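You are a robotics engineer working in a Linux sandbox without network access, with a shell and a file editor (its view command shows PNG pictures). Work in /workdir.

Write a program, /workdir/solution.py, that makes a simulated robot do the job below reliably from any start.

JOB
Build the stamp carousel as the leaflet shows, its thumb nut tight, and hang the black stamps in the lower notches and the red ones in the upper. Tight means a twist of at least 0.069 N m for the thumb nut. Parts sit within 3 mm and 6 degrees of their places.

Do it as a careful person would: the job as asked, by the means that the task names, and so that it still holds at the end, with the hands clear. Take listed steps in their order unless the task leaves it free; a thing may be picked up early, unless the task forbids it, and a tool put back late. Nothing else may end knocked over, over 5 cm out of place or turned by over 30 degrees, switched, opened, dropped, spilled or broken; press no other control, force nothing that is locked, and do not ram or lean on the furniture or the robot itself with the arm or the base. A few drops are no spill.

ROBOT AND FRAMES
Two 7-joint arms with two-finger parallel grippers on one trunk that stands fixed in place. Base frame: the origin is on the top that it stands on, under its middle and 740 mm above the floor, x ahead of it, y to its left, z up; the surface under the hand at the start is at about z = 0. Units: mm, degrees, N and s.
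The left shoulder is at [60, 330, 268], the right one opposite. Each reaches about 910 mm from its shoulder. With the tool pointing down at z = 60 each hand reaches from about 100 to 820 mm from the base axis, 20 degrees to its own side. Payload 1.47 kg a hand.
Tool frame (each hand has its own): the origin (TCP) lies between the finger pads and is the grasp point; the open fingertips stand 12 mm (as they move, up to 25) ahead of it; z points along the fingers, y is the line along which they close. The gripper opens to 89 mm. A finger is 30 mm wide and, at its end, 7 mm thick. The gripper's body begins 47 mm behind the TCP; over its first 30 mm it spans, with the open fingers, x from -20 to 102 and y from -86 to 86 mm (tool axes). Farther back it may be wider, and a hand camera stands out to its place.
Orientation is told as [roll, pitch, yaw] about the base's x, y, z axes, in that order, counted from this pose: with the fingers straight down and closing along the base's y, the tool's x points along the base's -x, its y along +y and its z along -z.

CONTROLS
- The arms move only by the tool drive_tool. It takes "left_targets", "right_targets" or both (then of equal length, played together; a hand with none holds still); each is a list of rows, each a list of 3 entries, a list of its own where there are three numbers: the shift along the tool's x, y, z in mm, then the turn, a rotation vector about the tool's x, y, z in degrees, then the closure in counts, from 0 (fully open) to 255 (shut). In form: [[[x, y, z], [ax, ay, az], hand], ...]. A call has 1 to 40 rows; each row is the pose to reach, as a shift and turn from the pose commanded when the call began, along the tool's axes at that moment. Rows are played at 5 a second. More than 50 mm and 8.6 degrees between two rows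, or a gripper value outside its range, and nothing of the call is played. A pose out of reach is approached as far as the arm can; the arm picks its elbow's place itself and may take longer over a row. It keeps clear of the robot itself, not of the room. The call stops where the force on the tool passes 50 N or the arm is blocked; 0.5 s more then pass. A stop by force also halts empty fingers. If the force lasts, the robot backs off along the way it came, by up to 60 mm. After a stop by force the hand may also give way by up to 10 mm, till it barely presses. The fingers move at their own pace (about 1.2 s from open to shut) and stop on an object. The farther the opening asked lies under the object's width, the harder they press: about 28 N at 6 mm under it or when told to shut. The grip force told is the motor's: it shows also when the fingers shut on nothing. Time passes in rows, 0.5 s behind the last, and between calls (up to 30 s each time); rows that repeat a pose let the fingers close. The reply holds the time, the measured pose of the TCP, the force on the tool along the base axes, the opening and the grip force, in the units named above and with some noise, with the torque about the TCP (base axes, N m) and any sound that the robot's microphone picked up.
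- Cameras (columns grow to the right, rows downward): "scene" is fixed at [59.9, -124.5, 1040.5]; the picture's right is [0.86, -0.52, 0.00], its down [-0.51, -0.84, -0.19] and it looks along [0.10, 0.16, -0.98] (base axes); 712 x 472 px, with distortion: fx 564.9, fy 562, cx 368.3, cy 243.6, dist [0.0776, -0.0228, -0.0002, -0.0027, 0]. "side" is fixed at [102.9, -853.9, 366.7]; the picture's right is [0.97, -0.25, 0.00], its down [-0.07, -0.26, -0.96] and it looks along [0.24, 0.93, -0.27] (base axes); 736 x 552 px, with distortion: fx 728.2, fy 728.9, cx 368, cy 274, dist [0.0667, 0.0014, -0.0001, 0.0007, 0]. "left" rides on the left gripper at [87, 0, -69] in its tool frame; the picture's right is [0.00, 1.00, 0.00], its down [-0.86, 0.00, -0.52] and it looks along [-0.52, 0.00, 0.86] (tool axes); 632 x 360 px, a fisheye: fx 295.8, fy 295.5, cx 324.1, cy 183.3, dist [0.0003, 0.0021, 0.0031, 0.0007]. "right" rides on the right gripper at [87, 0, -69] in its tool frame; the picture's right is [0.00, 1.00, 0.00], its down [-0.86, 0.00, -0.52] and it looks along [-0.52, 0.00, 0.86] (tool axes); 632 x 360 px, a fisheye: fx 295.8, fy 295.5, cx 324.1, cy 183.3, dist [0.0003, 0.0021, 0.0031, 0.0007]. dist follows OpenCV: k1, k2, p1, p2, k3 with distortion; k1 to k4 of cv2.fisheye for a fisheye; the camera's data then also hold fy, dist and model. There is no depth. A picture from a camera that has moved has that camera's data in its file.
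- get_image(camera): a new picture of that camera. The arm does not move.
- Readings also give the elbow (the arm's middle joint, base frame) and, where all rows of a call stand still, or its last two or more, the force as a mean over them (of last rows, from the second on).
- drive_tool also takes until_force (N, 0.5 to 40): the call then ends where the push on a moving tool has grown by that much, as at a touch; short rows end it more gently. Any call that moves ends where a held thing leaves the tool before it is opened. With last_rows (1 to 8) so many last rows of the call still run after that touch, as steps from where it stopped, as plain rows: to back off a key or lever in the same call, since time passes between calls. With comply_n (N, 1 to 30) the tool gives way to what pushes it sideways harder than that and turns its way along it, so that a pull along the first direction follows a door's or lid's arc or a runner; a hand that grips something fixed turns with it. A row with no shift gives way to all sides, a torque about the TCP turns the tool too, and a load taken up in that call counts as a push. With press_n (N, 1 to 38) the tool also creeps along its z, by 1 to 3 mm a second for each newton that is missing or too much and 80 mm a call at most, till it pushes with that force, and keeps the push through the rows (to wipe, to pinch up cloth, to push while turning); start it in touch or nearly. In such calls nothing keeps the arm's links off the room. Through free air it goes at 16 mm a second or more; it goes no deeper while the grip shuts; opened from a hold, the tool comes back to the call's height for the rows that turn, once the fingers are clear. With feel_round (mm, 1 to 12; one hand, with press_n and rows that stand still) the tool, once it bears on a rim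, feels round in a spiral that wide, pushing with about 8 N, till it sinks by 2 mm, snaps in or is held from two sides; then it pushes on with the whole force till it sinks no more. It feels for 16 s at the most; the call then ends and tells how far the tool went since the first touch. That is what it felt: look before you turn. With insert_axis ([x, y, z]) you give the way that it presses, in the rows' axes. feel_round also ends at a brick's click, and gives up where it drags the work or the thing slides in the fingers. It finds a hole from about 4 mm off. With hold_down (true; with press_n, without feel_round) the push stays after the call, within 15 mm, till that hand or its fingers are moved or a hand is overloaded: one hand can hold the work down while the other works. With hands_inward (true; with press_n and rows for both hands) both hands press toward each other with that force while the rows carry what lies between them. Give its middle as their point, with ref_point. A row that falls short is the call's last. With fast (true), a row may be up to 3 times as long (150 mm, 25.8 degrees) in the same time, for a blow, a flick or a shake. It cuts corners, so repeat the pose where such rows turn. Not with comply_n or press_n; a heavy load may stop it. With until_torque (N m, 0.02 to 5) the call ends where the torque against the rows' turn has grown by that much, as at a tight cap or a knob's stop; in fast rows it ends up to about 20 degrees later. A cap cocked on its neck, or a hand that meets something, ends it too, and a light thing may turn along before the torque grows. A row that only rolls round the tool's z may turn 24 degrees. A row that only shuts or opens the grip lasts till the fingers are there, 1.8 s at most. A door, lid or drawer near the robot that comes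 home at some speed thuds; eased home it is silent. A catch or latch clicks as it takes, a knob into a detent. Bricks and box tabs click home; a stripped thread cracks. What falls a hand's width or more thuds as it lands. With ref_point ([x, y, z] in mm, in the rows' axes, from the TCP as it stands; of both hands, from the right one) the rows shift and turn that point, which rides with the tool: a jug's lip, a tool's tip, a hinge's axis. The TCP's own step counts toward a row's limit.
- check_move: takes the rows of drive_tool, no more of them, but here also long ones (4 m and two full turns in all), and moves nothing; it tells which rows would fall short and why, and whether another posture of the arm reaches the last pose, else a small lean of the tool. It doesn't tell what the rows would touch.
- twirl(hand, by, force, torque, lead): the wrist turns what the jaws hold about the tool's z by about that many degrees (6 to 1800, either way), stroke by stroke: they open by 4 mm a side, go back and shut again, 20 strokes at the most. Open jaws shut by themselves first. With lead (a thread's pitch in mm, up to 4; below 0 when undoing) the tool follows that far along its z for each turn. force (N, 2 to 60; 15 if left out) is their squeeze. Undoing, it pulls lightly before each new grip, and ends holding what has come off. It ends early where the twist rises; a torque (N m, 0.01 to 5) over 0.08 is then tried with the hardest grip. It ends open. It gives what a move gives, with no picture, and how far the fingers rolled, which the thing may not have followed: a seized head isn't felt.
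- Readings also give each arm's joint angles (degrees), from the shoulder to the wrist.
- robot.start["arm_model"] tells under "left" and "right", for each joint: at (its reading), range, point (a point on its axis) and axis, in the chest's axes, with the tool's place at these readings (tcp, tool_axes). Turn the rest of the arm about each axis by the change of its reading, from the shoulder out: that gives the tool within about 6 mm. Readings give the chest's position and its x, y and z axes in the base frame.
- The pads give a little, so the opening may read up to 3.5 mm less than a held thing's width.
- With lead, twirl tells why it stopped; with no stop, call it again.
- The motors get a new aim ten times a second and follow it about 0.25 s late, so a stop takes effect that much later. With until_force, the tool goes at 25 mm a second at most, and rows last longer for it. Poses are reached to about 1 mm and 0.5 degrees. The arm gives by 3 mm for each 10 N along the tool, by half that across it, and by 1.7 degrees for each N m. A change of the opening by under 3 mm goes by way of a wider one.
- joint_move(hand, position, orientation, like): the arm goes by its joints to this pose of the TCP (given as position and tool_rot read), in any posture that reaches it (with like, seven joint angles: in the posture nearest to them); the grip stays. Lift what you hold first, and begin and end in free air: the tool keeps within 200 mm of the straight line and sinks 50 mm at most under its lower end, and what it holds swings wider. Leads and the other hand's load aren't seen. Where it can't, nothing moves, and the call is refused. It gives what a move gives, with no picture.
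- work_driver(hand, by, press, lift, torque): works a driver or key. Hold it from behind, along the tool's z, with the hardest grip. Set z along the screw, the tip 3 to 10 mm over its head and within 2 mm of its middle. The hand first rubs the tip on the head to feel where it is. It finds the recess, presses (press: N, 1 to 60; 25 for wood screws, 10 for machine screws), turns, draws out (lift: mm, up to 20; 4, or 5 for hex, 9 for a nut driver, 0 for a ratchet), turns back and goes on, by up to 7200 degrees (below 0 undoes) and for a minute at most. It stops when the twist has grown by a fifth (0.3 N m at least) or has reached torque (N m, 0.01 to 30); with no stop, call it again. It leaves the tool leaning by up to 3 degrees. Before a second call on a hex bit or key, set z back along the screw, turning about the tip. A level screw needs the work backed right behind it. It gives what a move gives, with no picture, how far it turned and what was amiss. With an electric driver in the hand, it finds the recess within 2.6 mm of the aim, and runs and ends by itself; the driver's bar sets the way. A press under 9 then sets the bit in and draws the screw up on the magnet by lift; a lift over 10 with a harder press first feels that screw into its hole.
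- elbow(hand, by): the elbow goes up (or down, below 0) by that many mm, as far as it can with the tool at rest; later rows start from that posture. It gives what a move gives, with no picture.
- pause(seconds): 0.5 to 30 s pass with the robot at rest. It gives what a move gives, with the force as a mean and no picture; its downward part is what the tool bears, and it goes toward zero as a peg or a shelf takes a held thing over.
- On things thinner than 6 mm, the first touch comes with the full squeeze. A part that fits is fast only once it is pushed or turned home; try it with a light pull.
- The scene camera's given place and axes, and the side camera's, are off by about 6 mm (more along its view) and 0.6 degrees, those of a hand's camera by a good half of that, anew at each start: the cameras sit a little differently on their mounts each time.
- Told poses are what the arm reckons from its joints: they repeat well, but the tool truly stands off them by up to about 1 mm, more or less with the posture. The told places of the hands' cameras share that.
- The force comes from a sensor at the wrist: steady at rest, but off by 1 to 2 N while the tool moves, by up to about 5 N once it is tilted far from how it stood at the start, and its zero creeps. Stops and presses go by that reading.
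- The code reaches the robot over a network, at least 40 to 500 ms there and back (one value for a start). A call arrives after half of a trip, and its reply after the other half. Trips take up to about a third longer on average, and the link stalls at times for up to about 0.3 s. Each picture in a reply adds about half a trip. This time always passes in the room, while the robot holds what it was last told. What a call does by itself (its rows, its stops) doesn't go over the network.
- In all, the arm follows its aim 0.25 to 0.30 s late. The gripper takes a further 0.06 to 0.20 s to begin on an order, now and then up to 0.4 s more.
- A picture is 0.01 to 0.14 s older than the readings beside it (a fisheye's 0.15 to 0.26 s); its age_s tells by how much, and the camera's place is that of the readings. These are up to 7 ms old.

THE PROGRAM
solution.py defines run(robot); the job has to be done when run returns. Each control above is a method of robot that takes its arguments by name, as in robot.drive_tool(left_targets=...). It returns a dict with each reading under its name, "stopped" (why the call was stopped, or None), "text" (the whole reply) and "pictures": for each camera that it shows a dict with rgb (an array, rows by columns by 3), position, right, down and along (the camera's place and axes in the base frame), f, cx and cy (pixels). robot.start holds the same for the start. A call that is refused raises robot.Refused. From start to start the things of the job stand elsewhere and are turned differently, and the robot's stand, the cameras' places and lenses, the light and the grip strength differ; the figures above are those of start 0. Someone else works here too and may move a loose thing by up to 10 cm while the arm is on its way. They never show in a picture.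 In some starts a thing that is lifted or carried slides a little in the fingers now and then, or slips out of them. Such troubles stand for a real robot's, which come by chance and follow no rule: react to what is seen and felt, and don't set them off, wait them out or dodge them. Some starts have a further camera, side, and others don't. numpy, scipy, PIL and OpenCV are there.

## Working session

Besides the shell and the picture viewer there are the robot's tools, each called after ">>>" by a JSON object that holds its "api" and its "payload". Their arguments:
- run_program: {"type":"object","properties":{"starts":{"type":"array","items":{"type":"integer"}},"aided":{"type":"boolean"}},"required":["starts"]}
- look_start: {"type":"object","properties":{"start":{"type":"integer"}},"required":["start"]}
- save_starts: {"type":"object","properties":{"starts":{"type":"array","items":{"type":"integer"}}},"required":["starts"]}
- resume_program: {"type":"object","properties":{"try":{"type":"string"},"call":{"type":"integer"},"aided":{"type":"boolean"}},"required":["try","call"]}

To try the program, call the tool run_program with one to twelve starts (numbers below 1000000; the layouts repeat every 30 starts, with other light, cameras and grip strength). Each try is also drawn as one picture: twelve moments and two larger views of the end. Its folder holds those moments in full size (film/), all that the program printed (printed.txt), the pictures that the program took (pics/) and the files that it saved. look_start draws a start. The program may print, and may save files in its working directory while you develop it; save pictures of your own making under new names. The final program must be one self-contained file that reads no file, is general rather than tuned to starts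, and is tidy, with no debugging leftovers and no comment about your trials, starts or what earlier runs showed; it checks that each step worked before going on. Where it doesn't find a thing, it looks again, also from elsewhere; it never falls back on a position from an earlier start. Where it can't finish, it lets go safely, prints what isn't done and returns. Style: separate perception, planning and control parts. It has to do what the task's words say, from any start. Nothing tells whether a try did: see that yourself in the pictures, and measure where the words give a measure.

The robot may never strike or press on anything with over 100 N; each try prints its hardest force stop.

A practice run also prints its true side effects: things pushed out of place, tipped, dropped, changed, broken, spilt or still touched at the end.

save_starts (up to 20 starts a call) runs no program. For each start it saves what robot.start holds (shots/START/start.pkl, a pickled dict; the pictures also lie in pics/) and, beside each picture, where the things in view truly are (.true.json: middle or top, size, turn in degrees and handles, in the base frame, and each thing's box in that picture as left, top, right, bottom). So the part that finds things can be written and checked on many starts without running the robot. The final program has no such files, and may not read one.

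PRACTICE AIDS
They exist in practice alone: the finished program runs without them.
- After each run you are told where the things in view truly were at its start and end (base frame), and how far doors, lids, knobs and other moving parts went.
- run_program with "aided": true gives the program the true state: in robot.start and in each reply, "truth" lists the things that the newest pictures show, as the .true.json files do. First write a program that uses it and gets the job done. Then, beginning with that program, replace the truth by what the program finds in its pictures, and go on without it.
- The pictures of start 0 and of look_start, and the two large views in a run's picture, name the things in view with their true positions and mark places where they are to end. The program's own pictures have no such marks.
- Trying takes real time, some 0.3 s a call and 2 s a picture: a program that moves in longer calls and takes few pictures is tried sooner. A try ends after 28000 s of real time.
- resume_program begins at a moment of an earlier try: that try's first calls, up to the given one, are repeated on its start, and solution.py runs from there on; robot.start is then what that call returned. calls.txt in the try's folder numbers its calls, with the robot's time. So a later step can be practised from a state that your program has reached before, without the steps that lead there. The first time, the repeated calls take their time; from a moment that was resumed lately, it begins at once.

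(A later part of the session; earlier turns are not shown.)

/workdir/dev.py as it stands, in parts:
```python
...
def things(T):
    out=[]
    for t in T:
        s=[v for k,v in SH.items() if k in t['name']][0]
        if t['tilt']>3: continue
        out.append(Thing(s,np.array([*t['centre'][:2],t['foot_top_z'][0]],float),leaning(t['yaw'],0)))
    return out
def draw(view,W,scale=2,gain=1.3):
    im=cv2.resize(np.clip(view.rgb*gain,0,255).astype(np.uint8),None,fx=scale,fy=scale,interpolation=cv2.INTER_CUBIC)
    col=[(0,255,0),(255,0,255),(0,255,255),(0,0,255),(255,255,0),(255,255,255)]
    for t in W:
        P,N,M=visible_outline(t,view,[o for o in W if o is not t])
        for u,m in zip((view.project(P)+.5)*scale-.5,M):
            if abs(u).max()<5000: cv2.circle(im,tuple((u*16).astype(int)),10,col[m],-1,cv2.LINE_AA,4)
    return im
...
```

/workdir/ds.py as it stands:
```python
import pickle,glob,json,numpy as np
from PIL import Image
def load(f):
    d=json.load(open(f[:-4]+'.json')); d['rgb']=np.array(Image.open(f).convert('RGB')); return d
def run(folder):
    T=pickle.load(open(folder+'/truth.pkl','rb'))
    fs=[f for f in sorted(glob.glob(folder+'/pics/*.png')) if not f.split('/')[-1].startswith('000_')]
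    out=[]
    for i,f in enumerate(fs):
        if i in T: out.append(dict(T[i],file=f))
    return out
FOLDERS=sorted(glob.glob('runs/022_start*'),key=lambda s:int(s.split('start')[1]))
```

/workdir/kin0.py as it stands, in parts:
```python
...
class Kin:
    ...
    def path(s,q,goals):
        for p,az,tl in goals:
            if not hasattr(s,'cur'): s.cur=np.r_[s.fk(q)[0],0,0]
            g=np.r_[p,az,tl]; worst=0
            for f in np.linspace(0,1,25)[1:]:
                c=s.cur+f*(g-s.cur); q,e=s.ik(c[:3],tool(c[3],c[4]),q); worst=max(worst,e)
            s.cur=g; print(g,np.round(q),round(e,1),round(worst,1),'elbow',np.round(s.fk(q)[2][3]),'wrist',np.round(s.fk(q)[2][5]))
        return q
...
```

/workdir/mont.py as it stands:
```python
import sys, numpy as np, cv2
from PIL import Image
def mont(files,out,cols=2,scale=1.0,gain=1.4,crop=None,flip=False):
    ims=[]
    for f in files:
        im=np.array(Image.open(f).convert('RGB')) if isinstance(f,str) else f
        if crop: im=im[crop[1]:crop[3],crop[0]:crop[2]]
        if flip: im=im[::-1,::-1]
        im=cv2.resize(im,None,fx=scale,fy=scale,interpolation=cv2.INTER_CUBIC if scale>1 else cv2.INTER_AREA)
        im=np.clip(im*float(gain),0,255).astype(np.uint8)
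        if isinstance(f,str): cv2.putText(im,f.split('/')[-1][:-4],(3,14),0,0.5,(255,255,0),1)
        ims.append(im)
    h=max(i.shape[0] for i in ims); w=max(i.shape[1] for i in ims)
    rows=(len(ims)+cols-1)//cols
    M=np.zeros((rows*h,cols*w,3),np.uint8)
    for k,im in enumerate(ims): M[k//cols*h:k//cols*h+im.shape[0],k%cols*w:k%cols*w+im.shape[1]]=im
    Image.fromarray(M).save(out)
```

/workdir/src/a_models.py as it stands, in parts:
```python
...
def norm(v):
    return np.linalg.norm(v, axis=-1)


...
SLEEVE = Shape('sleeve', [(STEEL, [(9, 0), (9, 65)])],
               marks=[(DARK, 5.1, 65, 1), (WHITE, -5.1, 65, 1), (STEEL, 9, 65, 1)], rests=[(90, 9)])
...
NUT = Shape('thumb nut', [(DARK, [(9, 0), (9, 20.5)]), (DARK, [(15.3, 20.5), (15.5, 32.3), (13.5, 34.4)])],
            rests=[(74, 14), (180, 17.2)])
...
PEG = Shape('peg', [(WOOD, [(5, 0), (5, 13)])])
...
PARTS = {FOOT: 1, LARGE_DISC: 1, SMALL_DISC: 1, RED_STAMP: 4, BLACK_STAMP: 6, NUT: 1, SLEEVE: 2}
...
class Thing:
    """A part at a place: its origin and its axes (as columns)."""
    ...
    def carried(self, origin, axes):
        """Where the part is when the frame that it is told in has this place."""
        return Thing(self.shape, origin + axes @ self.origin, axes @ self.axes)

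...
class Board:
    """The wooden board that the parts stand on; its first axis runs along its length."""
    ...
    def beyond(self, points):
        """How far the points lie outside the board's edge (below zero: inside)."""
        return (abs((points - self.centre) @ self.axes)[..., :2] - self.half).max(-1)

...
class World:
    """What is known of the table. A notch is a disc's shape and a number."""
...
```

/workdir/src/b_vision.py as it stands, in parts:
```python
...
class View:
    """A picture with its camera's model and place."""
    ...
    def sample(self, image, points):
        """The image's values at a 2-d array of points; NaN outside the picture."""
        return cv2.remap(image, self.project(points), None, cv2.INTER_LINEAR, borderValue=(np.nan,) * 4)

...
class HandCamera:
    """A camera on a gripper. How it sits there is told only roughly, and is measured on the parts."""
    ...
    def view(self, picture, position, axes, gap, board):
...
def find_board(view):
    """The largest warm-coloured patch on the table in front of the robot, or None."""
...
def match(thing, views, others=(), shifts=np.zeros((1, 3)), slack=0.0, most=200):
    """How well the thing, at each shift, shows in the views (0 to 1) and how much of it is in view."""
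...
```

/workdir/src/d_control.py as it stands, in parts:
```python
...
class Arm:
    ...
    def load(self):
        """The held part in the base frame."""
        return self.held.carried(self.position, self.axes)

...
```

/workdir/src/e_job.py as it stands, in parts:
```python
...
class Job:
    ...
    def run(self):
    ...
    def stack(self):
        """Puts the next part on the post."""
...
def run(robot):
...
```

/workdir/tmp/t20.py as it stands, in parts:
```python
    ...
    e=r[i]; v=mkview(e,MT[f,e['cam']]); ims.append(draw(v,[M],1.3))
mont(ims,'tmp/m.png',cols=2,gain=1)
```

>>> {"api": "run_program", "payload": {"starts": [1,7,13], "aided": true}}

```text
start 1: the program ran to its end; ended at 1381 s after 762 calls; force stops 0; side effects: none; picture: runs/023_start1/film.png
truly, at the start (base frame, mm): carousel foot middle [298.0, -14.0, 107.0], turned -91.0 degrees; spacer sleeve middle [389.0, 90.0, 41.0], turned -91.0 degrees; large notched disc middle [336.0, 231.0, 17.0], turned -91.0 degrees; black rubber stamp middle [221.0, -138.0, 41.0], turned -91.0 degrees; black rubber stamp middle [219.0, -258.0, 41.0], turned -91.0 degrees; black rubber stamp middle [295.0, -199.0, 41.0], turned -91.0 degrees; black rubber stamp middle [293.0, -319.0, 41.0], turned -91.0 degrees; black rubber stamp middle [371.0, -140.0, 41.0], turned -91.0 degrees; black rubber stamp middle [369.0, -260.0, 41.0], turned -91.0 degrees; spacer sleeve middle [207.0, 293.0, 41.0], turned -91.0 degrees; small notched disc middle [229.0, 117.0, 17.0], turned -91.0 degrees; red rubber stamp middle [220.0, -198.0, 41.0], turned -91.0 degrees; red rubber stamp middle [218.0, -318.0, 41.0], turned -91.0 degrees; red rubber stamp middle [296.0, -139.0,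 41.0], turned -91.0 degrees; red rubber stamp middle [294.0, -259.0, 41.0], turned -91.0 degrees; thumb nut middle [206.0, 223.0, 26.0], turned -91.0 degrees
truly, at the end (base frame, mm): carousel foot middle [298.0, -14.0, 107.0], turned -91.0 degrees; spacer sleeve middle [297.0, -14.0, 59.0], turned -87.0 degrees; large notched disc middle [297.0, -14.0, 100.0], turned -91.0 degrees; black rubber stamp middle [221.0, -138.0, 41.0], turned -91.0 degrees; black rubber stamp middle [219.0, -258.0, 41.0], turned -91.0 degrees; black rubber stamp middle [295.0, -199.0, 41.0], turned -91.0 degrees; black rubber stamp middle [293.0, -319.0, 41.0], turned -91.0 degrees; black rubber stamp middle [371.0, -140.0, 41.0], turned -91.0 degrees; black rubber stamp middle [369.0, -260.0, 41.0], turned -91.0 degrees; spacer sleeve middle [207.0, 293.0, 41.0], turned -91.0 degrees; small notched disc middle [229.0, 117.0, 17.0], turned -91.0 degrees; red rubber stamp middle [220.0, -198.0, 41.0], turned -91.0 degrees; red rubber stamp middle [218.0, -318.0, 41.0], turned -91.0 degrees; red rubber stamp middle [296.0, -139.0, 41.0], turned -91.0 degrees; red rubber stamp middle [294.0, -259.0, 41.0], turned -91.0 degrees; thumb nut middle [206.0, 223.0, 26.0], turned -91.0 degrees
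sim 1380.5 real 1104 cpu 63 calls 762; setbacks: ['the fingers did not find the sleeve.', 'neither hand can take the sleeve.', 'neither hand can take the sleeve.', 'neither hand can take the sleeve.', 'neither hand can take the sleeve.', 'neither hand can take the sleeve.'] Not done: the sleeve is not on the post; the small disc is not on the post; the thumb nut is not on the post; the thumb nut is not tight; 6 black stamp(s) not hung; 4 red stamp(s) not hung.

start 7: the program ran to its end; ended at 455 s after 302 calls; force stops 0; side effects: none; picture: runs/023_start7/film.png
truly, at the start (base frame, mm): carousel foot middle [315.0, -19.0, 107.0], turned -90.0 degrees; spacer sleeve middle [405.0, 86.0, 41.0], turned -90.0 degrees; large notched disc middle [351.0, 226.0, 17.0], turned -90.0 degrees; black rubber stamp middle [239.0, -143.0, 41.0], turned -90.0 degrees; black rubber stamp middle [239.0, -263.0, 41.0], turned -90.0 degrees; black rubber stamp middle [314.0, -204.0, 41.0], turned -90.0 degrees; black rubber stamp middle [314.0, -324.0, 41.0], turned -90.0 degrees; black rubber stamp middle [389.0, -144.0, 41.0], turned -90.0 degrees; black rubber stamp middle [389.0, -264.0, 41.0], turned -90.0 degrees; spacer sleeve middle [221.0, 287.0, 41.0], turned -90.0 degrees; small notched disc middle [245.0, 111.0, 17.0], turned -90.0 degrees; red rubber stamp middle [239.0, -203.0, 41.0], turned -90.0 degrees; red rubber stamp middle [239.0, -323.0, 41.0], turned -90.0 degrees; red rubber stamp middle [314.0, -144.0, 41.0], turned -90.0 degrees; red rubber stamp middle [314.0, -264.0, 41.0], turned -90.0 degrees; thumb nut middle [221.0, 217.0, 26.0], turned -90.0 degrees
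truly, at the end (base frame, mm): carousel foot middle [315.0, -19.0, 107.0], turned -90.0 degrees; spacer sleeve middle [315.0, -18.0, 59.0], turned -88.0 degrees; large notched disc middle [314.0, -19.0, 100.0], turned -90.0 degrees; black rubber stamp middle [239.0, -144.0, 41.0], turned -90.0 degrees; black rubber stamp middle [239.0, -264.0, 41.0], turned -90.0 degrees; black rubber stamp middle [314.0, -204.0, 41.0], turned -90.0 degrees; black rubber stamp middle [314.0, -324.0, 41.0], turned -90.0 degrees; black rubber stamp middle [389.0, -144.0, 41.0], turned -90.0 degrees; black rubber stamp middle [389.0, -264.0, 41.0], turned -90.0 degrees; spacer sleeve middle [221.0, 287.0, 41.0], turned -90.0 degrees; small notched disc middle [245.0, 111.0, 17.0], turned -90.0 degrees; red rubber stamp middle [239.0, -204.0, 41.0], turned -90.0 degrees; red rubber stamp middle [239.0, -324.0, 41.0], turned -90.0 degrees; red rubber stamp middle [314.0, -144.0, 41.0], turned -90.0 degrees; red rubber stamp middle [314.0, -264.0, 41.0], turned -90.0 degrees; thumb nut middle [221.0, 217.0, 26.0], turned -90.0 degrees
sim 454.6 real 443 cpu 58 calls 302; setbacks: ['something is in the way of the sleev', 'something is in the way of the sleev', 'something is in the way of the sleev', 'the left hand did not get where it w', 'the left hand did not get where it w', 'the left hand did not get where it w'] Not done: the sleeve is not on the post; the small disc is not on the post; the thumb nut is not on the post; the thumb nut is not tight; 6 black stamp(s) not hung; 4 red stamp(s) not hung.

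start 13: the program ran to its end; ended at 399 s after 263 calls; force stops 0; side effects: none; picture: runs/023_start13/film.png
truly, at the start (base frame, mm): carousel foot middle [280.0, -21.0, 107.0], turned -88.0 degrees; spacer sleeve middle [367.0, 86.0, 41.0], turned -88.0 degrees; large notched disc middle [308.0, 225.0, 17.0], turned -88.0 degrees; black rubber stamp middle [209.0, -149.0, 41.0], turned -88.0 degrees; black rubber stamp middle [213.0, -269.0, 41.0], turned -88.0 degrees; black rubber stamp middle [286.0, -206.0, 41.0], turned -88.0 degrees; black rubber stamp middle [289.0, -326.0, 41.0], turned -88.0 degrees; black rubber stamp middle [359.0, -144.0, 41.0], turned -88.0 degrees; black rubber stamp middle [362.0, -264.0, 41.0], turned -88.0 degrees; spacer sleeve middle [176.0, 281.0, 41.0], turned -88.0 degrees; small notched disc middle [206.0, 106.0, 17.0], turned -88.0 degrees; red rubber stamp middle [211.0, -209.0, 41.0], turned -88.0 degrees; red rubber stamp middle [214.0, -328.0, 41.0], turned -88.0 degrees; red rubber stamp middle [284.0, -146.0, 41.0], turned -88.0 degrees; red rubber stamp middle [287.0, -266.0, 41.0], turned -88.0 degrees; thumb nut middle [178.0, 211.0, 26.0], turned -88.0 degrees
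truly, at the end (base frame, mm): carousel foot middle [280.0, -21.0, 107.0], turned -88.0 degrees; spacer sleeve middle [280.0, -21.0, 59.0], turned -89.0 degrees; large notched disc middle [281.0, -22.0, 100.0], turned -91.0 degrees; black rubber stamp middle [209.0, -149.0, 41.0], turned -88.0 degrees; black rubber stamp middle [213.0, -269.0, 41.0], turned -88.0 degrees; black rubber stamp middle [286.0, -206.0, 41.0], turned -88.0 degrees; black rubber stamp middle [289.0, -326.0, 41.0], turned -88.0 degrees; black rubber stamp middle [359.0, -144.0, 41.0], turned -88.0 degrees; black rubber stamp middle [362.0, -264.0, 41.0], turned -88.0 degrees; spacer sleeve middle [176.0, 281.0, 41.0], turned -88.0 degrees; small notched disc middle [206.0, 106.0, 17.0], turned -88.0 degrees; red rubber stamp middle [211.0, -209.0, 41.0], turned -88.0 degrees; red rubber stamp middle [214.0, -329.0, 41.0], turned -88.0 degrees; red rubber stamp middle [284.0, -146.0, 41.0], turned -88.0 degrees; red rubber stamp middle [288.0, -266.0, 41.0], turned -88.0 degrees; thumb nut middle [178.0, 211.0, 26.0], turned -88.0 degrees
sim 398.9 real 403 cpu 46 calls 263; setbacks: ['something is in the way of the sleev', 'the sleeve is not where it was.', 'the left hand did not get where it w', 'the left hand did not get where it w', 'the left hand did not get where it w', 'the left hand did not get where it w'] Not done: the sleeve is not on the post; the small disc is not on the post; the thumb nut is not on the post; the thumb nut is not tight; 6 black stamp(s) not hung; 4 red stamp(s) not hung.
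```

```bash
cd /workdir && cut -c1-330 runs/023_start1/log.txt | grep -v IMAGE | sed -n 1,135p
```

```text
1 2.5 r joint 400.1,-330.3,350.2,-120.0,0.2 F -0.1,-0.4,-0.1 Tz 0.0 g 88.8 q 0,-26,-0,122,-0,85,-60 
2 5.0 r joint 369.4,-867.6,350.0,-120.0,-0.2 F 0.0,-0.1,-0.2 Tz -0.01 g 88.8 q -60,36,-0,46,0,98,-120 
3 6.2 l drive 447.1,117.1,329.9,0.1,0.1 F -0.3,0.0,-0.1 Tz 0.0 g 88.8 q 27,-7,2,108,0,79,-151 
4 9.0 l joint 399.2,330.0,350.0,119.9,0.1 F -0.2,0.4,0.0 Tz 0.0 g 88.8 q 0,-27,-0,122,-0,85,-60 
5 11.6 l joint 369.4,867.3,349.5,120.0,-0.0 F -0.2,0.2,0.0 Tz -0.01 g 88.8 q -59,36,-2,46,1,98,-120 
6 14.6 l joint -199.5,780.6,380.0,240.0,0.0 F -0.1,0.1,-0.1 Tz 0.0 g 88.8 q -116,10,-4,80,1,90,-60 
8 17.6 r joint 400.0,-329.7,350.0,-119.9,0.0 F -0.2,0.0,0.1 Tz 0.0 g 88.8 q 0,-27,-0,122,-0,84,-60 
9 19.1 r joint 305.9,-182.7,330.2,-109.9,-9.8 F 0.1,0.2,0.6 Tz -0.01 g 88.8 q 25,-44,0,139,7,79,-46 
11 21.3 r drive 306.3,-183.8,290.1,-110.0,-10.2 F -0.4,0.0,0.2 Tz -0.02 g 88.8 q 25,-45,-0,146,8,72,-47 
15 27.0 r drive 306.7,-183.1,289.8,-190.1,-10.0 F -0.1,0.0,0.0 Tz -0.01 g 88.8 q 2,-51,24,146,14,74,26 
19 32.7 r drive 306.2,-183.0,290.3,-270.1,-9.9 F -0.2,0.2,-0.3 Tz 0.0 g 88.8 q -25,-52,43,135,23,89,94 
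22 48.4 r drive 306.0,-183.4,330.6,-269.9,-9.9 F -0.1,0.0,-0.3 Tz 0.0 g 88.8 q -26,-50,40,128,20,94,94 
23 50.3 r joint 307.8,-118.0,330.3,-264.9,35.0 F -0.4,-0.5,0.8 Tz -0.04 g 88.8 q 18,-42,0,143,36,73,94 
25 53.2 r drive 306.6,-118.3,148.8,-265.0,35.0 F -0.8,-0.4,0.9 Tz -0.08 g 88.8 q 22,-29,2,163,51,46,72 
29 57.9 r drive 305.1,-248.1,135.0,-234.8,0.1 F -0.3,0.1,0.0 Tz -0.01 g 88.8 q 10,-37,10,165,7,52,68 
33 63.4 r drive 306.0,-203.4,134.6,-160.1,20.0 F -0.2,0.0,-0.3 Tz 0.01 g 88.8 q 27,-13,-1,146,2,68,5 
  # survey foot e=-0.4,0.2,0.2 | red s e=-0.4,0.5,-0.4 | red s e=-0.3,0.1,-0.4 | red s e=-0.3,0.3,-0.4 | red s e=-0.2,0.3,-0.4 | black e=-0.4,0.5,-0.4 | black e=-0.1,0.1,-0.4 | black e=-0.2,0.3,-0.4 | black e=-0.1,0.1,-0.4 | black e=-0.3,0.1,-0.4 | black e=-0.2,0.2,-0.4 | sleev e=105.6,-162.8,-8.5
36 75.9 r drive 305.4,-204.2,330.6,-160.2,19.7 F 0.1,0.2,0.0 Tz 0.0 g 88.8 q 26,-22,-1,120,2,102,6 
37 78.2 r joint 400.1,-330.5,349.8,-120.0,-0.1 F -0.1,0.2,-0.1 Tz 0.0 g 88.8 q 1,-26,-1,122,-0,84,-60 
38 80.6 r joint 369.6,-867.6,349.8,-120.2,-0.2 F -0.2,-0.2,-0.2 Tz -0.01 g 88.8 q -59,37,-2,45,1,98,-120 
39 82.8 l joint 371.8,867.3,349.8,119.9,0.1 F -0.3,-0.1,0.1 Tz -0.01 g 88.8 q -61,37,2,44,-1,99,-120 
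40 85.3 l joint 400.3,329.9,349.8,119.9,0.1 F -0.2,0.0,0.1 Tz 0.0 g 88.8 q 0,-27,-0,122,-0,84,-60 
41 86.9 l joint 314.8,156.9,329.8,109.9,-9.8 F -0.3,0.4,0.2 Tz 0.01 g 88.8 q 29,-40,0,137,6,76,-42 
43 89.7 l drive 313.8,155.9,290.0,109.9,-10.3 F -0.2,0.2,0.2 Tz 0.0 g 88.8 q 29,-41,0,144,7,70,-43 
47 95.3 l drive 314.9,156.6,290.6,190.0,-10.1 F -0.2,-0.2,0.2 Tz 0.0 g 88.8 q 6,-45,25,143,12,72,33 
51 100.8 l drive 314.2,157.0,289.2,270.1,-10.1 F 0.2,-0.1,0.0 Tz 0.0 g 88.8 q -19,-44,44,132,19,86,103 
54 114.3 l drive 314.1,156.8,331.0,270.0,-9.9 F 0.1,0.1,0.1 Tz 0.0 g 88.8 q -21,-43,42,125,17,92,102 
55 116.1 l joint 313.4,91.6,330.1,264.9,34.9 F 0.0,-0.1,0.2 Tz 0.0 g 88.8 q 23,-39,0,142,36,69,98 
57 119.0 l drive 313.3,91.6,149.6,265.0,35.2 F -0.1,0.3,-0.1 Tz 0.01 g 88.8 q 29,-24,1,161,53,41,74 
61 123.6 l drive 315.8,221.5,135.2,235.0,-0.1 F 0.0,-0.1,0.1 Tz 0.0 g 88.8 q 16,-32,8,162,5,50,74 
65 129.0 l drive 315.0,176.2,135.3,160.1,20.0 F 0.1,0.2,0.1 Tz 0.01 g 88.8 q 31,-10,-2,142,3,68,7 
  # survey foot e=-0.1,0.2,0.2 | red s e=-0.4,0.5,-0.4 | red s e=-0.3,0.1,-0.4 | red s e=-0.3,0.3,-0.4 | red s e=-0.2,0.3,-0.4 | black e=-0.4,0.5,-0.4 | black e=-0.1,0.1,-0.4 | black e=-0.2,0.3,-0.4 | black e=-0.1,0.1,-0.4 | black e=-0.3,0.1,-0.4 | black e=-0.2,0.2,-0.4 | sleev e=105.6,-162.8,-8.5 | large e=-0.2,-0.2,0.0 y0.3 | 
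68 136.2 l drive 315.2,176.8,329.3,160.1,19.8 F -0.2,0.3,0.1 Tz 0.0 g 88.8 q 33,-18,-4,117,2,101,10 
69 137.9 l joint 297.9,-14.7,329.6,100.1,-5.1 F -0.3,0.1,0.1 Tz 0.0 g 88.8 q 52,-16,2,117,3,74,-27 
71 140.2 l drive 298.0,-12.6,285.2,100.1,-4.9 F 0.2,0.3,0.3 Tz -0.01 g 88.8 q 52,-15,2,124,3,66,-27 
75 147.4 l drive 298.2,-14.2,285.0,249.8,-4.9 F 0.2,-0.1,-0.1 Tz 0.0 g 88.8 q 33,-10,23,117,-0,75,125 
   score fit_carousel foot 0.67
  # measure_carousel foot e=-0.5,0.1,0.2
78 150.2 l drive 297.9,-13.9,330.1,249.7,-4.9 F 0.0,0.1,0.4 Tz -0.01 g 88.8 q 33,-10,22,110,-0,82,124 
79 152.2 l drive 297.9,-14.0,330.2,249.7,-4.9 F 0.1,-0.2,0.4 Tz 0.0 g 45.2 q 33,-10,23,110,-0,83,124 
80 153.8 l joint 389.3,90.9,329.7,249.9,10.0 F 0.2,0.1,0.5 Tz 0.0 g 45.2 q 28,-16,2,118,11,77,98 
82 155.0 l drive 389.1,90.4,329.8,249.9,9.9 F 0.1,-0.1,0.4 Tz -0.01 g 45.2 q 28,-16,2,118,11,77,98 
83 156.6 l drive 387.5,89.7,183.2,249.9,9.8 F -0.1,-0.1,0.3 Tz 0.0 g 45.2 q 28,-10,4,136,13,53,94 
   score confirm sleev 0.77
   score confirm sleev 0.77
  # confirm sleev e=-0.2,-0.4,-0.5
86 159.8 l drive 392.4,98.1,103.0,250.1,40.3 F -0.1,0.2,0.1 Tz 0.02 g 45.2 q 25,4,-7,140,54,53,47 
87 162.2 l drive until_force=5 391.3,98.1,62.4,250.2,40.2 F -0.4,0.0,0.5 Tz 0.04 g 45.2 q 24,10,-6,140,60,50,40 
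88 163.2 l drive until_force=5 392.6,98.1,62.8,249.7,39.8 F -0.4,0.0,0.2 Tz 0.03 g 45.2 q 25,10,-6,140,59,50,41 
89 165.2 l drive 392.5,98.2,62.8,249.7,39.8 F -0.6,-0.1,0.3 Tz 0.04 g 16.8 q 25,10,-6,140,59,50,41 
90 166.5 l drive 392.4,97.9,92.9,249.8,39.7 F -0.2,-0.1,-0.1 Tz 0.02 g 16.8 q 25,5,-7,140,55,52,46 
92 170.2 l drive 300.5,-4.4,306.7,250.0,39.7 F 0.1,-0.1,-0.1 Tz -0.01 g 16.8 q 32,-24,4,136,45,64,86 
  # sight_load sleev e=-0.5,-0.0,-0.5
95 172.8 l drive 301.0,-6.0,306.8,250.0,39.7 F -0.3,0.2,0.0 Tz 0.03 g 16.8 q 32,-24,4,136,45,64,86 
96 183.0 l drive until_force=4 300.5,-5.2,80.6,250.1,39.7 F 0.1,0.5,0.8 Tz 0.01 g 16.8 q 36,2,6,147,73,38,49 STOP
97 184.1 l drive until_force=4 300.4,-5.1,80.5,250.1,40.2 F -0.1,0.9,1.0 Tz 0.04 g 16.8 q 36,2,6,147,73,39,49 STOP
  # sight_load sleev e=0.1,-0.1,-0.7
100 187.8 l drive 299.7,-5.8,80.6,250.1,40.2 F -0.1,0.1,0.4 Tz 0.01 g 45.2 q 36,3,6,147,73,38,49 
101 189.1 l drive 312.7,27.9,122.8,250.2,40.2 F 0.1,0.0,0.4 Tz 0.0 g 45.2 q 32,-7,3,150,62,45,56 
102 191.1 l drive 311.8,28.0,330.4,250.2,40.1 F -0.2,0.2,0.4 Tz 0.02 g 45.2 q 27,-26,2,134,43,71,85 
103 193.3 l drive 311.7,27.8,330.0,250.0,40.2 F -0.2,0.2,0.2 Tz 0.02 g 88.8 q 27,-26,2,134,43,71,85 
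104 196.5 l joint 297.5,-14.1,329.7,100.0,-4.9 F 0.0,0.1,0.2 Tz 0.0 g 88.8 q 51,-16,3,117,3,74,-27 
106 198.7 l drive 297.7,-14.1,284.8,100.1,-4.9 F -0.2,0.2,0.2 Tz 0.0 g 88.8 q 51,-15,3,124,3,66,-27 
110 205.9 l drive 297.9,-13.6,285.2,249.9,-5.0 F 0.1,0.0,0.3 Tz -0.01 g 88.8 q 35,-10,20,117,-1,75,125 
   score fit_carousel foot 0.73
  # measure_carousel foot e=-0.6,-0.1,0.2
113 208.8 l drive 297.1,-13.0,329.8,249.9,-4.8 F 0.1,0.1,0.1 Tz 0.0 g 88.8 q 35,-11,20,110,-0,82,125 
114 210.9 l drive 297.1,-13.1,329.8,249.9,-4.9 F -0.2,0.0,0.3 Tz -0.01 g 45.2 q 35,-10,20,110,-0,82,125 
115 213.0 l joint 336.2,231.2,329.8,239.9,10.0 F -0.1,0.0,0.1 Tz 0.0 g 45.2 q 11,-34,0,131,10,86,70 
117 214.2 l drive 335.6,229.8,329.8,239.9,9.9 F -0.1,0.0,0.0 Tz 0.0 g 45.2 q 11,-34,1,131,10,86,71 
118 216.0 l drive 334.8,231.6,137.0,240.2,10.1 F -0.2,0.0,-0.1 Tz 0.01 g 45.2 q 11,-26,2,157,14,52,65 
   score confirm large 0.96
   score confirm large 0.96
  # confirm large e=-0.0,-0.4,0.0 y0.3
121 220.1 l drive 336.8,234.0,81.4,239.9,35.0 F 0.0,0.2,0.4 Tz 0.01 g 45.2 q 12,-4,-13,151,35,58,34 
   score confirm large 0.95
   score confirm large 0.96
  # confirm large e=-0.1,-0.5,0.0 y0.3
124 224.9 l drive until_force=5 338.9,234.5,43.5,239.9,35.0 F -0.1,0.1,0.1 Tz 0.01 g 45.2 q 12,4,-12,150,39,53,29 
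   score confirm large 0.85
   score confirm large 0.92
  # confirm large e=-0.2,-0.6,0.0 y0.3
127 227.6 l drive until_force=5 338.1,233.8,43.4,239.9,35.0 F -0.1,0.0,0.1 Tz 0.0 g 45.2 q 12,4,-12,150,40,53,28 
128 229.6 l drive 338.1,233.8,43.4,240.0,35.0 F 0.1,0.0,0.5 Tz 0.03 g 23.2 q 12,4,-12,150,40,53,28 
129 231.0 l drive 337.7,233.6,73.6,240.0,35.0 F 0.0,0.1,-0.8 Tz 0.01 g 22.8 q 12,-2,-12,151,36,57,33 
131 235.0 l drive 300.3,-10.7,264.6,239.3,35.1 F -0.1,0.4,-0.7 Tz 0.03 g 22.4 q 25,-16,12,133,42,66,77 
   score sight_load large 0.80
  # sight_load large e=0.3,-0.4,0.9 y-0.8
134 237.7 l drive 299.7,-10.1,264.0,245.6,35.2 F 0.0,0.2,-0.5 Tz 0.02 g 22.4 q 25,-20,12,136,44,62,81 
135 244.4 l drive until_force=4 298.4,-9.8,126.2,246.1,35.1 F 0.1,0.7,0.6 Tz 0.0 g 22.4 q 28,-5,15,146,57,42,64 STOP
136 245.6 l drive until_force=4 298.6,-10.2,125.9,245.8,35.1 F -0.1,0.2,0.0 Tz 0.02 g 22.4 q 28,-5,15,146,57,42,64 STOP
   score sight_load large 0.81
  # sight_load large e=-0.6,-0.7,0.3 y-0.1
139 249.1 l drive 298.6,-10.2,125.9,245.9,35.2 F -0.1,0.1,0.2 Tz 0.02 g 44.8 q 28,-5,15,146,57,42,64 
140 250.5 l drive 311.2,19.4,171.3,245.9,35.0 F -0.2,-0.1,0.1 Tz 0.02 g 44.8 q 24,-13,12,145,50,52,68 
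   score part_on_post large 0.92
143 253.8 l drive 310.9,19.6,330.7,246.0,34.9 F -0.2,0.0,0.0 Tz 0.02 g 44.8 q 21,-24,9,130,40,74,84 
144 256.0 l drive 311.0,19.3,330.5,246.0,35.0 F -0.1,0.2,0.1 Tz 0.02 g 88.4 q 21,-24,9,129,40,74,84 
145 259.2 l joint 297.3,-14.9,330.3,99.8,-5.0 F -0.1,0.1,-0.1 Tz 0.0 g 88.4 q 52,-16,2,117,3,74,-27 
147 261.4 l drive 297.4,-13.2,285.5,99.9,-4.9 F 0.0,0.2,0.3 Tz 0.01 g 88.4 q 51,-15,3,124,3,66,-27 
151 268.6 l drive 297.9,-14.1,285.0,250.5,-4.7 F -0.1,-0.2,0.0 Tz 0.0 g 88.4 q 32,-10,23,117,0,75,125 
   score fit_carousel large 0.68
  # measure_carousel foot e=-1.1,-0.4,0.2 | large e=-0.1,-0.4,0.0 y-0.2
154 271.5 l drive 297.4,-13.7,329.5,250.5,-4.7 F 0.0,0.2,-0.1 Tz -0.01 g 88.4 q 32,-10,23,110,0,82,125 
155 273.4 l drive 297.3,-13.8,329.3,250.5,-4.7 F 0.0,0.0,0.1 Tz 0.0 g 45.6 q 32,-10,23,110,0,82,125 
156 275.8 l joint 493.9,-73.0,330.1,280.1,10.0 F 0.0,0.0,0.1 Tz 0.0 g 45.6 q 40,16,1,82,6,74,140 
158 277.1 l drive 494.9,-72.9,330.3,279.9,10.0 F 0.0,-0.3,0.1 Tz 0.0 g 45.6 q 40,17,1,81,6,75,139 
159 278.6 l drive 495.1,-72.7,176.2,279.9,10.1 F 0.2,0.1,0.4 Tz 0.0 g 45.6 q 40,21,2,101,8,51,136 
   score confirm sleev 0.50
   score confirm sleev 0.33
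  # confirm sleev e=193.8,-59.8,-26.5
162 282.0 l drive 489.1,-64.7,95.5,280.1,40.0 F -0.1,0.2,0.4 Tz 0.01 g 45.6 q 14,24,27,121,67,17,75 
163 283.1 l drive until_force=5 488.7,-64.9,93.4,280.0,39.9 F -0.2,0.0,0.0 Tz 0.01 g 45.6 q 14,24,27,121,67,17,75 STOP
164 284.8 l drive until_force=5 488.1,-63.9,81.4,280.2,39.7 F 0.0,-0.4,0.1 Tz 0.01 g 45.6 q 14,26,28,121,69,15,73 STOP
165 286.4 l drive until_force=5 488.4,-64.6,69.9,279.8,40.2 F -0.5,0.0,0.0 Tz 0.05 g 45.6 q 13,28,28,120,70,15,70 STOP
166 287.9 l drive until_force=5 489.9,-65.7,62.8,280.0,40.1 F -0.4,-0.2,0.1 Tz 0.04 g 45.6 q 13,29,29,120,72,14,68 STOP
167 289.4 l drive until_force=5 489.0,-65.0,58.2,280.0,40.2 F -0.5,-0.1,-0.1 Tz 0.05 g 45.6 q 13,30,30,119,73,13,66 STOP
168 290.8 l drive until_force=5 489.5,-65.0,57.5,280.1,39.8 F -0.1,0.0,0.1 Tz 0.01 g 45.6 q 13,30,29,119,72,13,67 STOP
169 292.5 l drive until_force=5 489.2,-64.5,58.0,279.6,40.1 F -2.0,-1.2,2.0 Tz 0.06 g 45.2 q 13,30,29,119,72,14,67 
170 294.5 l drive 490.0,-63.8,57.2,279.6,40.2 F 0.0,0.1,0.3 Tz 0.0 g 11.2 q 13,30,29,119,72,14,67 
Setback: the fingers did not find the sleeve.
172 297.7 l drive 489.9,-64.0,57.3,279.7,40.2 F -1.0,-0.6,0.2 Tz 0.04 g 45.2 q 13,30,29,119,72,14,67 
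173 299.1 l drive 483.9,-28.6,99.6,279.9,40.3 F -0.3,0.0,0.3 Tz 0.04 g 45.2 q 10,19,28,126,70,21,70 
174 301.3 l drive 483.2,-28.7,330.3,279.9,40.3 F -0.3,-0.1,0.1 Tz 0.03 g 45.2 q 9,-5,22,117,44,47,106 
175 303.5 l drive 483.2,-28.9,329.8,279.8,40.3 F -0.2,-0.1,-0.1 Tz 0.03 g 88.8 q 9,-5,22,117,44,47,106 
176 307.1 l joint 490.4,-63.9,329.8,110.1,-9.7 F -0.2,-0.2,0.2 Tz 0.0 g 88.8 q 38,14,4,85,4,72,-30 
178 309.1 l drive 490.0,-63.3,291.4,109.7,-10.5 F -0.4,0.2,0.3 Tz 0.01 g 88.8 q 37,13,4,93,5,65,-31 
182 314.8 l drive 489.9,-64.2,290.2,190.1,-10.2 F 0.1,-0.1,0.1 Tz 0.0 g 88.8 q 48,16,-3,88,-8,70,58 
186 320.2 l drive 490.9,-63.1,289.8,270.3,-9.9 F 0.3,0.1,0.0 Tz 0.0 g 88.8 q 56,30,-16,66,0,91,132 
   score check_loose sleev 0.03
  # take_stock red s e=-0.4,0.5,-0.4 | red s e=-0.3,0.1,-0.4 | red s e=-0.3,0.3,-0.4 | red s e=-0.2,0.3,-0.4 | black e=-0.4,0.5,-0.4 | black e=-0.1,0.1,-0.4 | black e=-0.2,0.3,-0.4 | black e=-0.1,0.1,-0.4 | black e=-1.1,-0.6,-0.4 | black e=-0.2,0.2,-0.4 | small e=0.5,0.2,0.0 y0.3 | thumb e=-0.3,-0.5,-0.8 | sleev e=24.7,-26.0,42.
189 332.0 l drive 490.7,-63.4,330.2,270.2,-10.2 F -0.3,0.0,-0.1 Tz -0.01 g 88.8 q 54,33,-16,55,1,100,131 
190 336.1 l joint 296.8,-14.3,329.4,100.0,-4.9 F 0.1,-0.3,0.2 Tz 0.0 g 88.8 q 53,-16,1,118,3,74,-27 
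192 338.3 l drive 296.8,-14.5,285.8,100.0,-5.1 F 0.1,-0.4,0.0 Tz 0.0 g 88.8 q 53,-15,2,124,3,66,-27 
196 345.6 l drive 297.5,-14.7,284.8,250.0,-4.8 F 0.1,-0.1,0.2 Tz 0.0 g 88.8 q 34,-10,22,117,-0,75,125 
```

```bash
cd /workdir && ls runs/023_start1/pics | sed -n 9,20p | tr '\n' ' '; cat >> dev.py <<'E'
BYNAME={s.name:s for s in (*PARTS,PEG)}
def unpack(t): return None if t is None else Thing(BYNAME[t[0]],t[1].copy(),t[2].copy())
def replay(folder):
    T=pickle.load(open(folder+'/truth.pkl','rb')); fs=sorted([f for f in glob.glob(folder+'/pics/*.png') if not os.path.basename(f).startswith('000_')],key=lambda f:int(os.path.basename(f).split('_')[0]))
    return [dict(T[i],file=f) for i,f in zip(range(len(T)),fs)]
def world_of(e):
    s=e['state']; return World(Board(*s['board']),[unpack(t) for t in s['loose']],[unpack(t) for t in s['tower']],{(BYNAME[n[0]],n[1]):unpack(t) for n,t in s['hung'].items()},[unpack(t) for t in s['pegs']])
def pose_of(e):
    r=e['state']['arms'][e['cam']]['reply']; s=e['cam']
    return np.array(r[s+'_position'],float),Rotation.from_euler('xyz',r[s+'_tool_rot'],degrees=True).as_matrix()*[-1,1,-1],r[s+'_finger_gap']
def view_of(e,cal=None):
    a=(cal or e)['state']['arms'][e['cam']]; c=HandCamera.__new__(HandCamera); c.eye,c.axes,c.board_colour=a['eye'],a['axes'],a['white']
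    return c.view(ds.load(e['file']),*pose_of(e),Board(*e['state']['board']))
def held_of(e):
    h=unpack(e['state']['arms'][e['cam']]['held']); return h and h.carried(*pose_of(e)[:2])
E
cat > tmp/t22.py <<'E'
import sys; sys.path.insert(0,"."); from dev import *
ims=[]
for s in (1,7,13):
    r=replay(f'runs/023_start{s}'); w=world_of(r[13]); T=things(r[0]['truth'])
    for t in w.loose:
        if min(norm(t.origin-x.origin) for x in T if x.shape is t.shape)>5:
            I=range(1,7) if t.origin[1]<30 else range(7,13)
            V=[view_of(r[i],r[13]) for i in I]; print(s,t.shape.name,t.origin,[(round(float(a[0]),2),int(b[0])) for a,b in (match(t,[v],w.things(t)) for v in V)],match(t,V,w.things(t)))
            ims+=[draw(v,[t],1) for v in V[:3]]
    for t in w.loose:
        if t.shape in(SLEEVE,NUT) and min(norm(t.origin-x.origin) for x in T if x.shape is t.shape)<5:
            V=[view_of(r[i],r[13]) for i in range(7,13)]; print('  true',t.shape.name,t.origin,[(round(float(a[0]),2),int(b[0])) for a,b in (match(t,[v],w.things(t)) for v in V)],match(t,V,w.things(t)))
mont(ims,'tmp/m.png',cols=3,gain=1,scale=.85)
E
python3 tmp/t22.py; grep -h -B6 -m1 Setback runs/023_start7/log.txt runs/023_start13/log.txt | cut -c1-200
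```

```text
009_scene.json 009_scene.png 016_right.json 016_right.png 021_right.json 021_right.png 026_right.json 026_right.png 034_right.json 034_right.png 038_right.json 038_right.png 1 sleeve [494.6 -72.8   0. ] [(0.6, 78), (0.67, 81), (0.68, 123), (0.3, 123), (0.48, 123), (0.0, 0)] (array([0.6]), array([528.]))
  true thumb nut [205.68 222.46   8.  ] [(0.93, 53), (0.93, 53), (0.92, 49), (0.0, 0), (0.93, 42), (0.93, 63)] (array([0.94]), array([260.]))
  true sleeve [389.13  90.31   8.  ] [(0.87, 123), (0.84, 123), (0.81, 123), (0.72, 123), (0.79, 116), (0.0, 0)] (array([0.85]), array([608.]))
7 sleeve [527.38 -64.13   0.  ] [(0.09, 46), (0.0, 0), (0.66, 123), (0.35, 123), (0.43, 123), (0.0, 0)] (array([0.52]), array([415.]))
  true thumb nut [220.71 216.91   8.  ] [(0.91, 51), (0.91, 51), (0.91, 49), (0.0, 0), (0.93, 51), (0.93, 62)] (array([0.93]), array([264.]))
  true sleeve [405.28  86.45   8.  ] [(0.85, 123), (0.82, 123), (0.8, 123), (0.69, 123), (0.8, 123), (0.0, 0)] (array([0.85]), array([615.]))
13 sleeve [ 510.84 -154.12    0.  ] [(0.7, 123), (0.0, 0), (0.67, 123), (0.07, 21), (0.46, 123), (0.0, 0)] (array([0.66]), array([390.]))
  true thumb nut [178.2 210.9   8. ] [(0.92, 51), (0.9, 51), (0.91, 48), (0.0, 0), (0.92, 53), (0.93, 60)] (array([0.93]), array([263.]))
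  true sleeve [367.13  86.73   8.  ] [(0.83, 123), (0.84, 123), (0.8, 123), (0.07, 96), (0.8, 123), (0.0, 0)] (array([0.84]), array([588.]))
   score confirm sleev 0.44
  # confirm sleev e=211.0,-47.3,-26.5
161 256.3 l drive 522.4,-57.0,96.4,295.3,40.2 F -1.8,0.8,4.4 Tz -0.02 g 44.5 q 2,30,43,122,57,-2,92 
162 257.5 l drive until_force=5 521.9,-57.2,91.4,295.3,40.1 F 0.2,0.6,0.5 Tz -0.04 g 44.8 q 2,31,44,122,58,-2,91 STOP
163 258.6 l drive until_force=5 521.9,-58.2,89.1,295.2,40.0 F -0.1,0.2,0.5 Tz 0.0 g 44.8 q 2,31,43,121,57,-2,91 STOP
164 259.7 l drive until_force=5 521.5,-57.4,88.2,295.2,39.9 F -0.1,0.1,1.0 Tz 0.01 g 44.8 q 2,32,43,121,58,-2,91 STOP
Setback: something is in the way of the sleeve.
--
166 278.2 l drive until_force=5 508.1,-146.2,73.9,310.1,40.1 F -0.5,-0.3,-0.6 Tz 0.1 g 44.8 q 39,35,13,116,28,-12,147 STOP
167 279.4 l drive until_force=5 507.9,-145.8,71.2,310.1,40.1 F 0.0,-0.2,-0.2 Tz 0.07 g 44.8 q 38,36,14,116,28,-13,147 STOP
168 280.8 l drive until_force=5 507.1,-146.6,66.0,310.0,40.1 F -0.4,-0.5,-0.6 Tz 0.12 g 44.8 q 38,36,14,116,28,-13,147 STOP
169 281.9 l drive until_force=5 508.7,-145.6,66.2,310.1,40.1 F 0.0,-0.3,-0.5 Tz 0.08 g 44.8 q 38,36,14,116,28,-13,146 STOP
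170 283.1 l drive until_force=5 508.1,-146.4,64.4,310.1,40.1 F 0.0,-0.2,-0.6 Tz 0.07 g 44.8 q 38,36,15,116,28,-13,146 STOP
171 284.4 l drive until_force=5 508.3,-145.6,60.4,309.5,39.8 F -0.4,-0.2,-0.6 Tz 0.09 g 44.8 q 37,37,15,116,28,-13,146 STOP
Setback: something is in the way of the sleeve.
```

View /workdir/tmp/m.png

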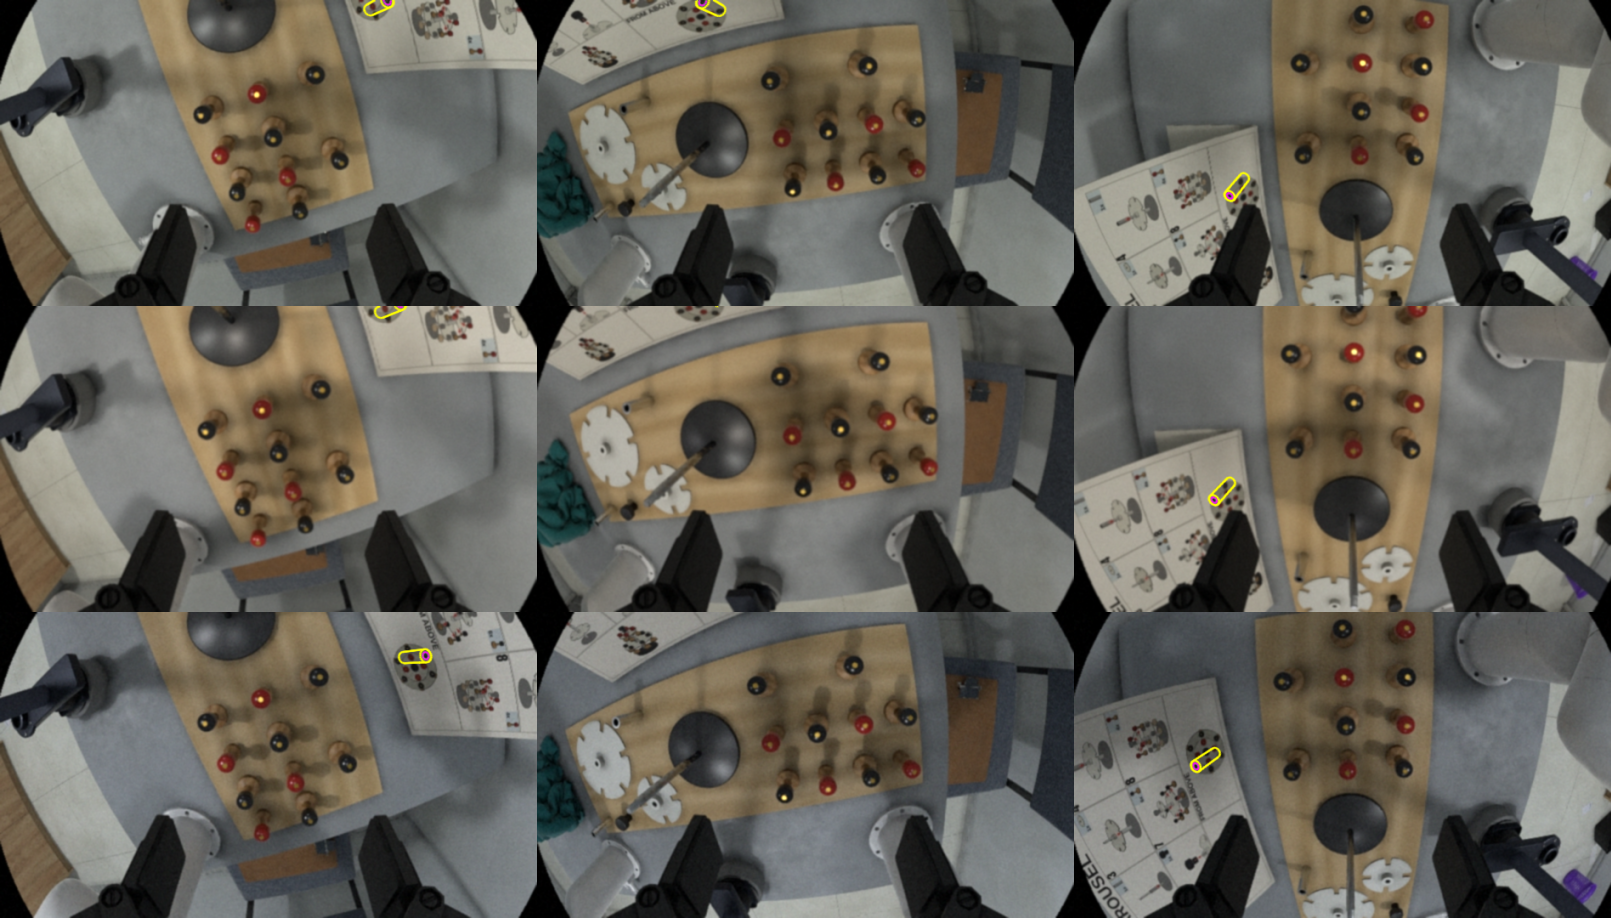

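```bash
cd /workdir
cat > tmp/t23.py <<'E'
import sys; sys.path.insert(0,"."); from dev import *
def bare(view,board):
    step=5.
    x,y=np.meshgrid(np.arange(-100,800,step),np.arange(-700,700,step),indexing='ij'); P=np.stack([x,y,0*x],-1)
    L=np.log(view.sample(cv2.GaussianBlur(view.rgb,(0,0),1),P)+3); F=np.dstack([L[...,1],L[...,0]-L[...,2],L[...,0]-L[...,1]])
    out=board.beyond(P); ref=np.nanmedian(F[(out>12)&(out<30)],0); return F-ref,out
ims=[]
for f in [ds.run(f)[0]['file'] for f in ds.FOLDERS][:8]:
    v=View(ds.load(f)); b=find_board(v); F,out=bare(v,b); F=np.nan_to_num(F)
    x,y=np.meshgrid(np.arange(-100,800,5.),np.arange(-700,700,5.),indexing='ij')
    ims+=[np.nan_to_num(v.sample(v.rgb,np.stack([x,y,0*x],-1)))*1.4,np.dstack([128+F[...,0]*200]*3),np.dstack([128+F[...,1]*600]*3)]
mont([np.clip(i,0,255).astype(np.uint8) for i in ims],'tmp/m.png',cols=6,gain=1,scale=1)
E
python3 tmp/t23.py
```

```text
(no output)
```

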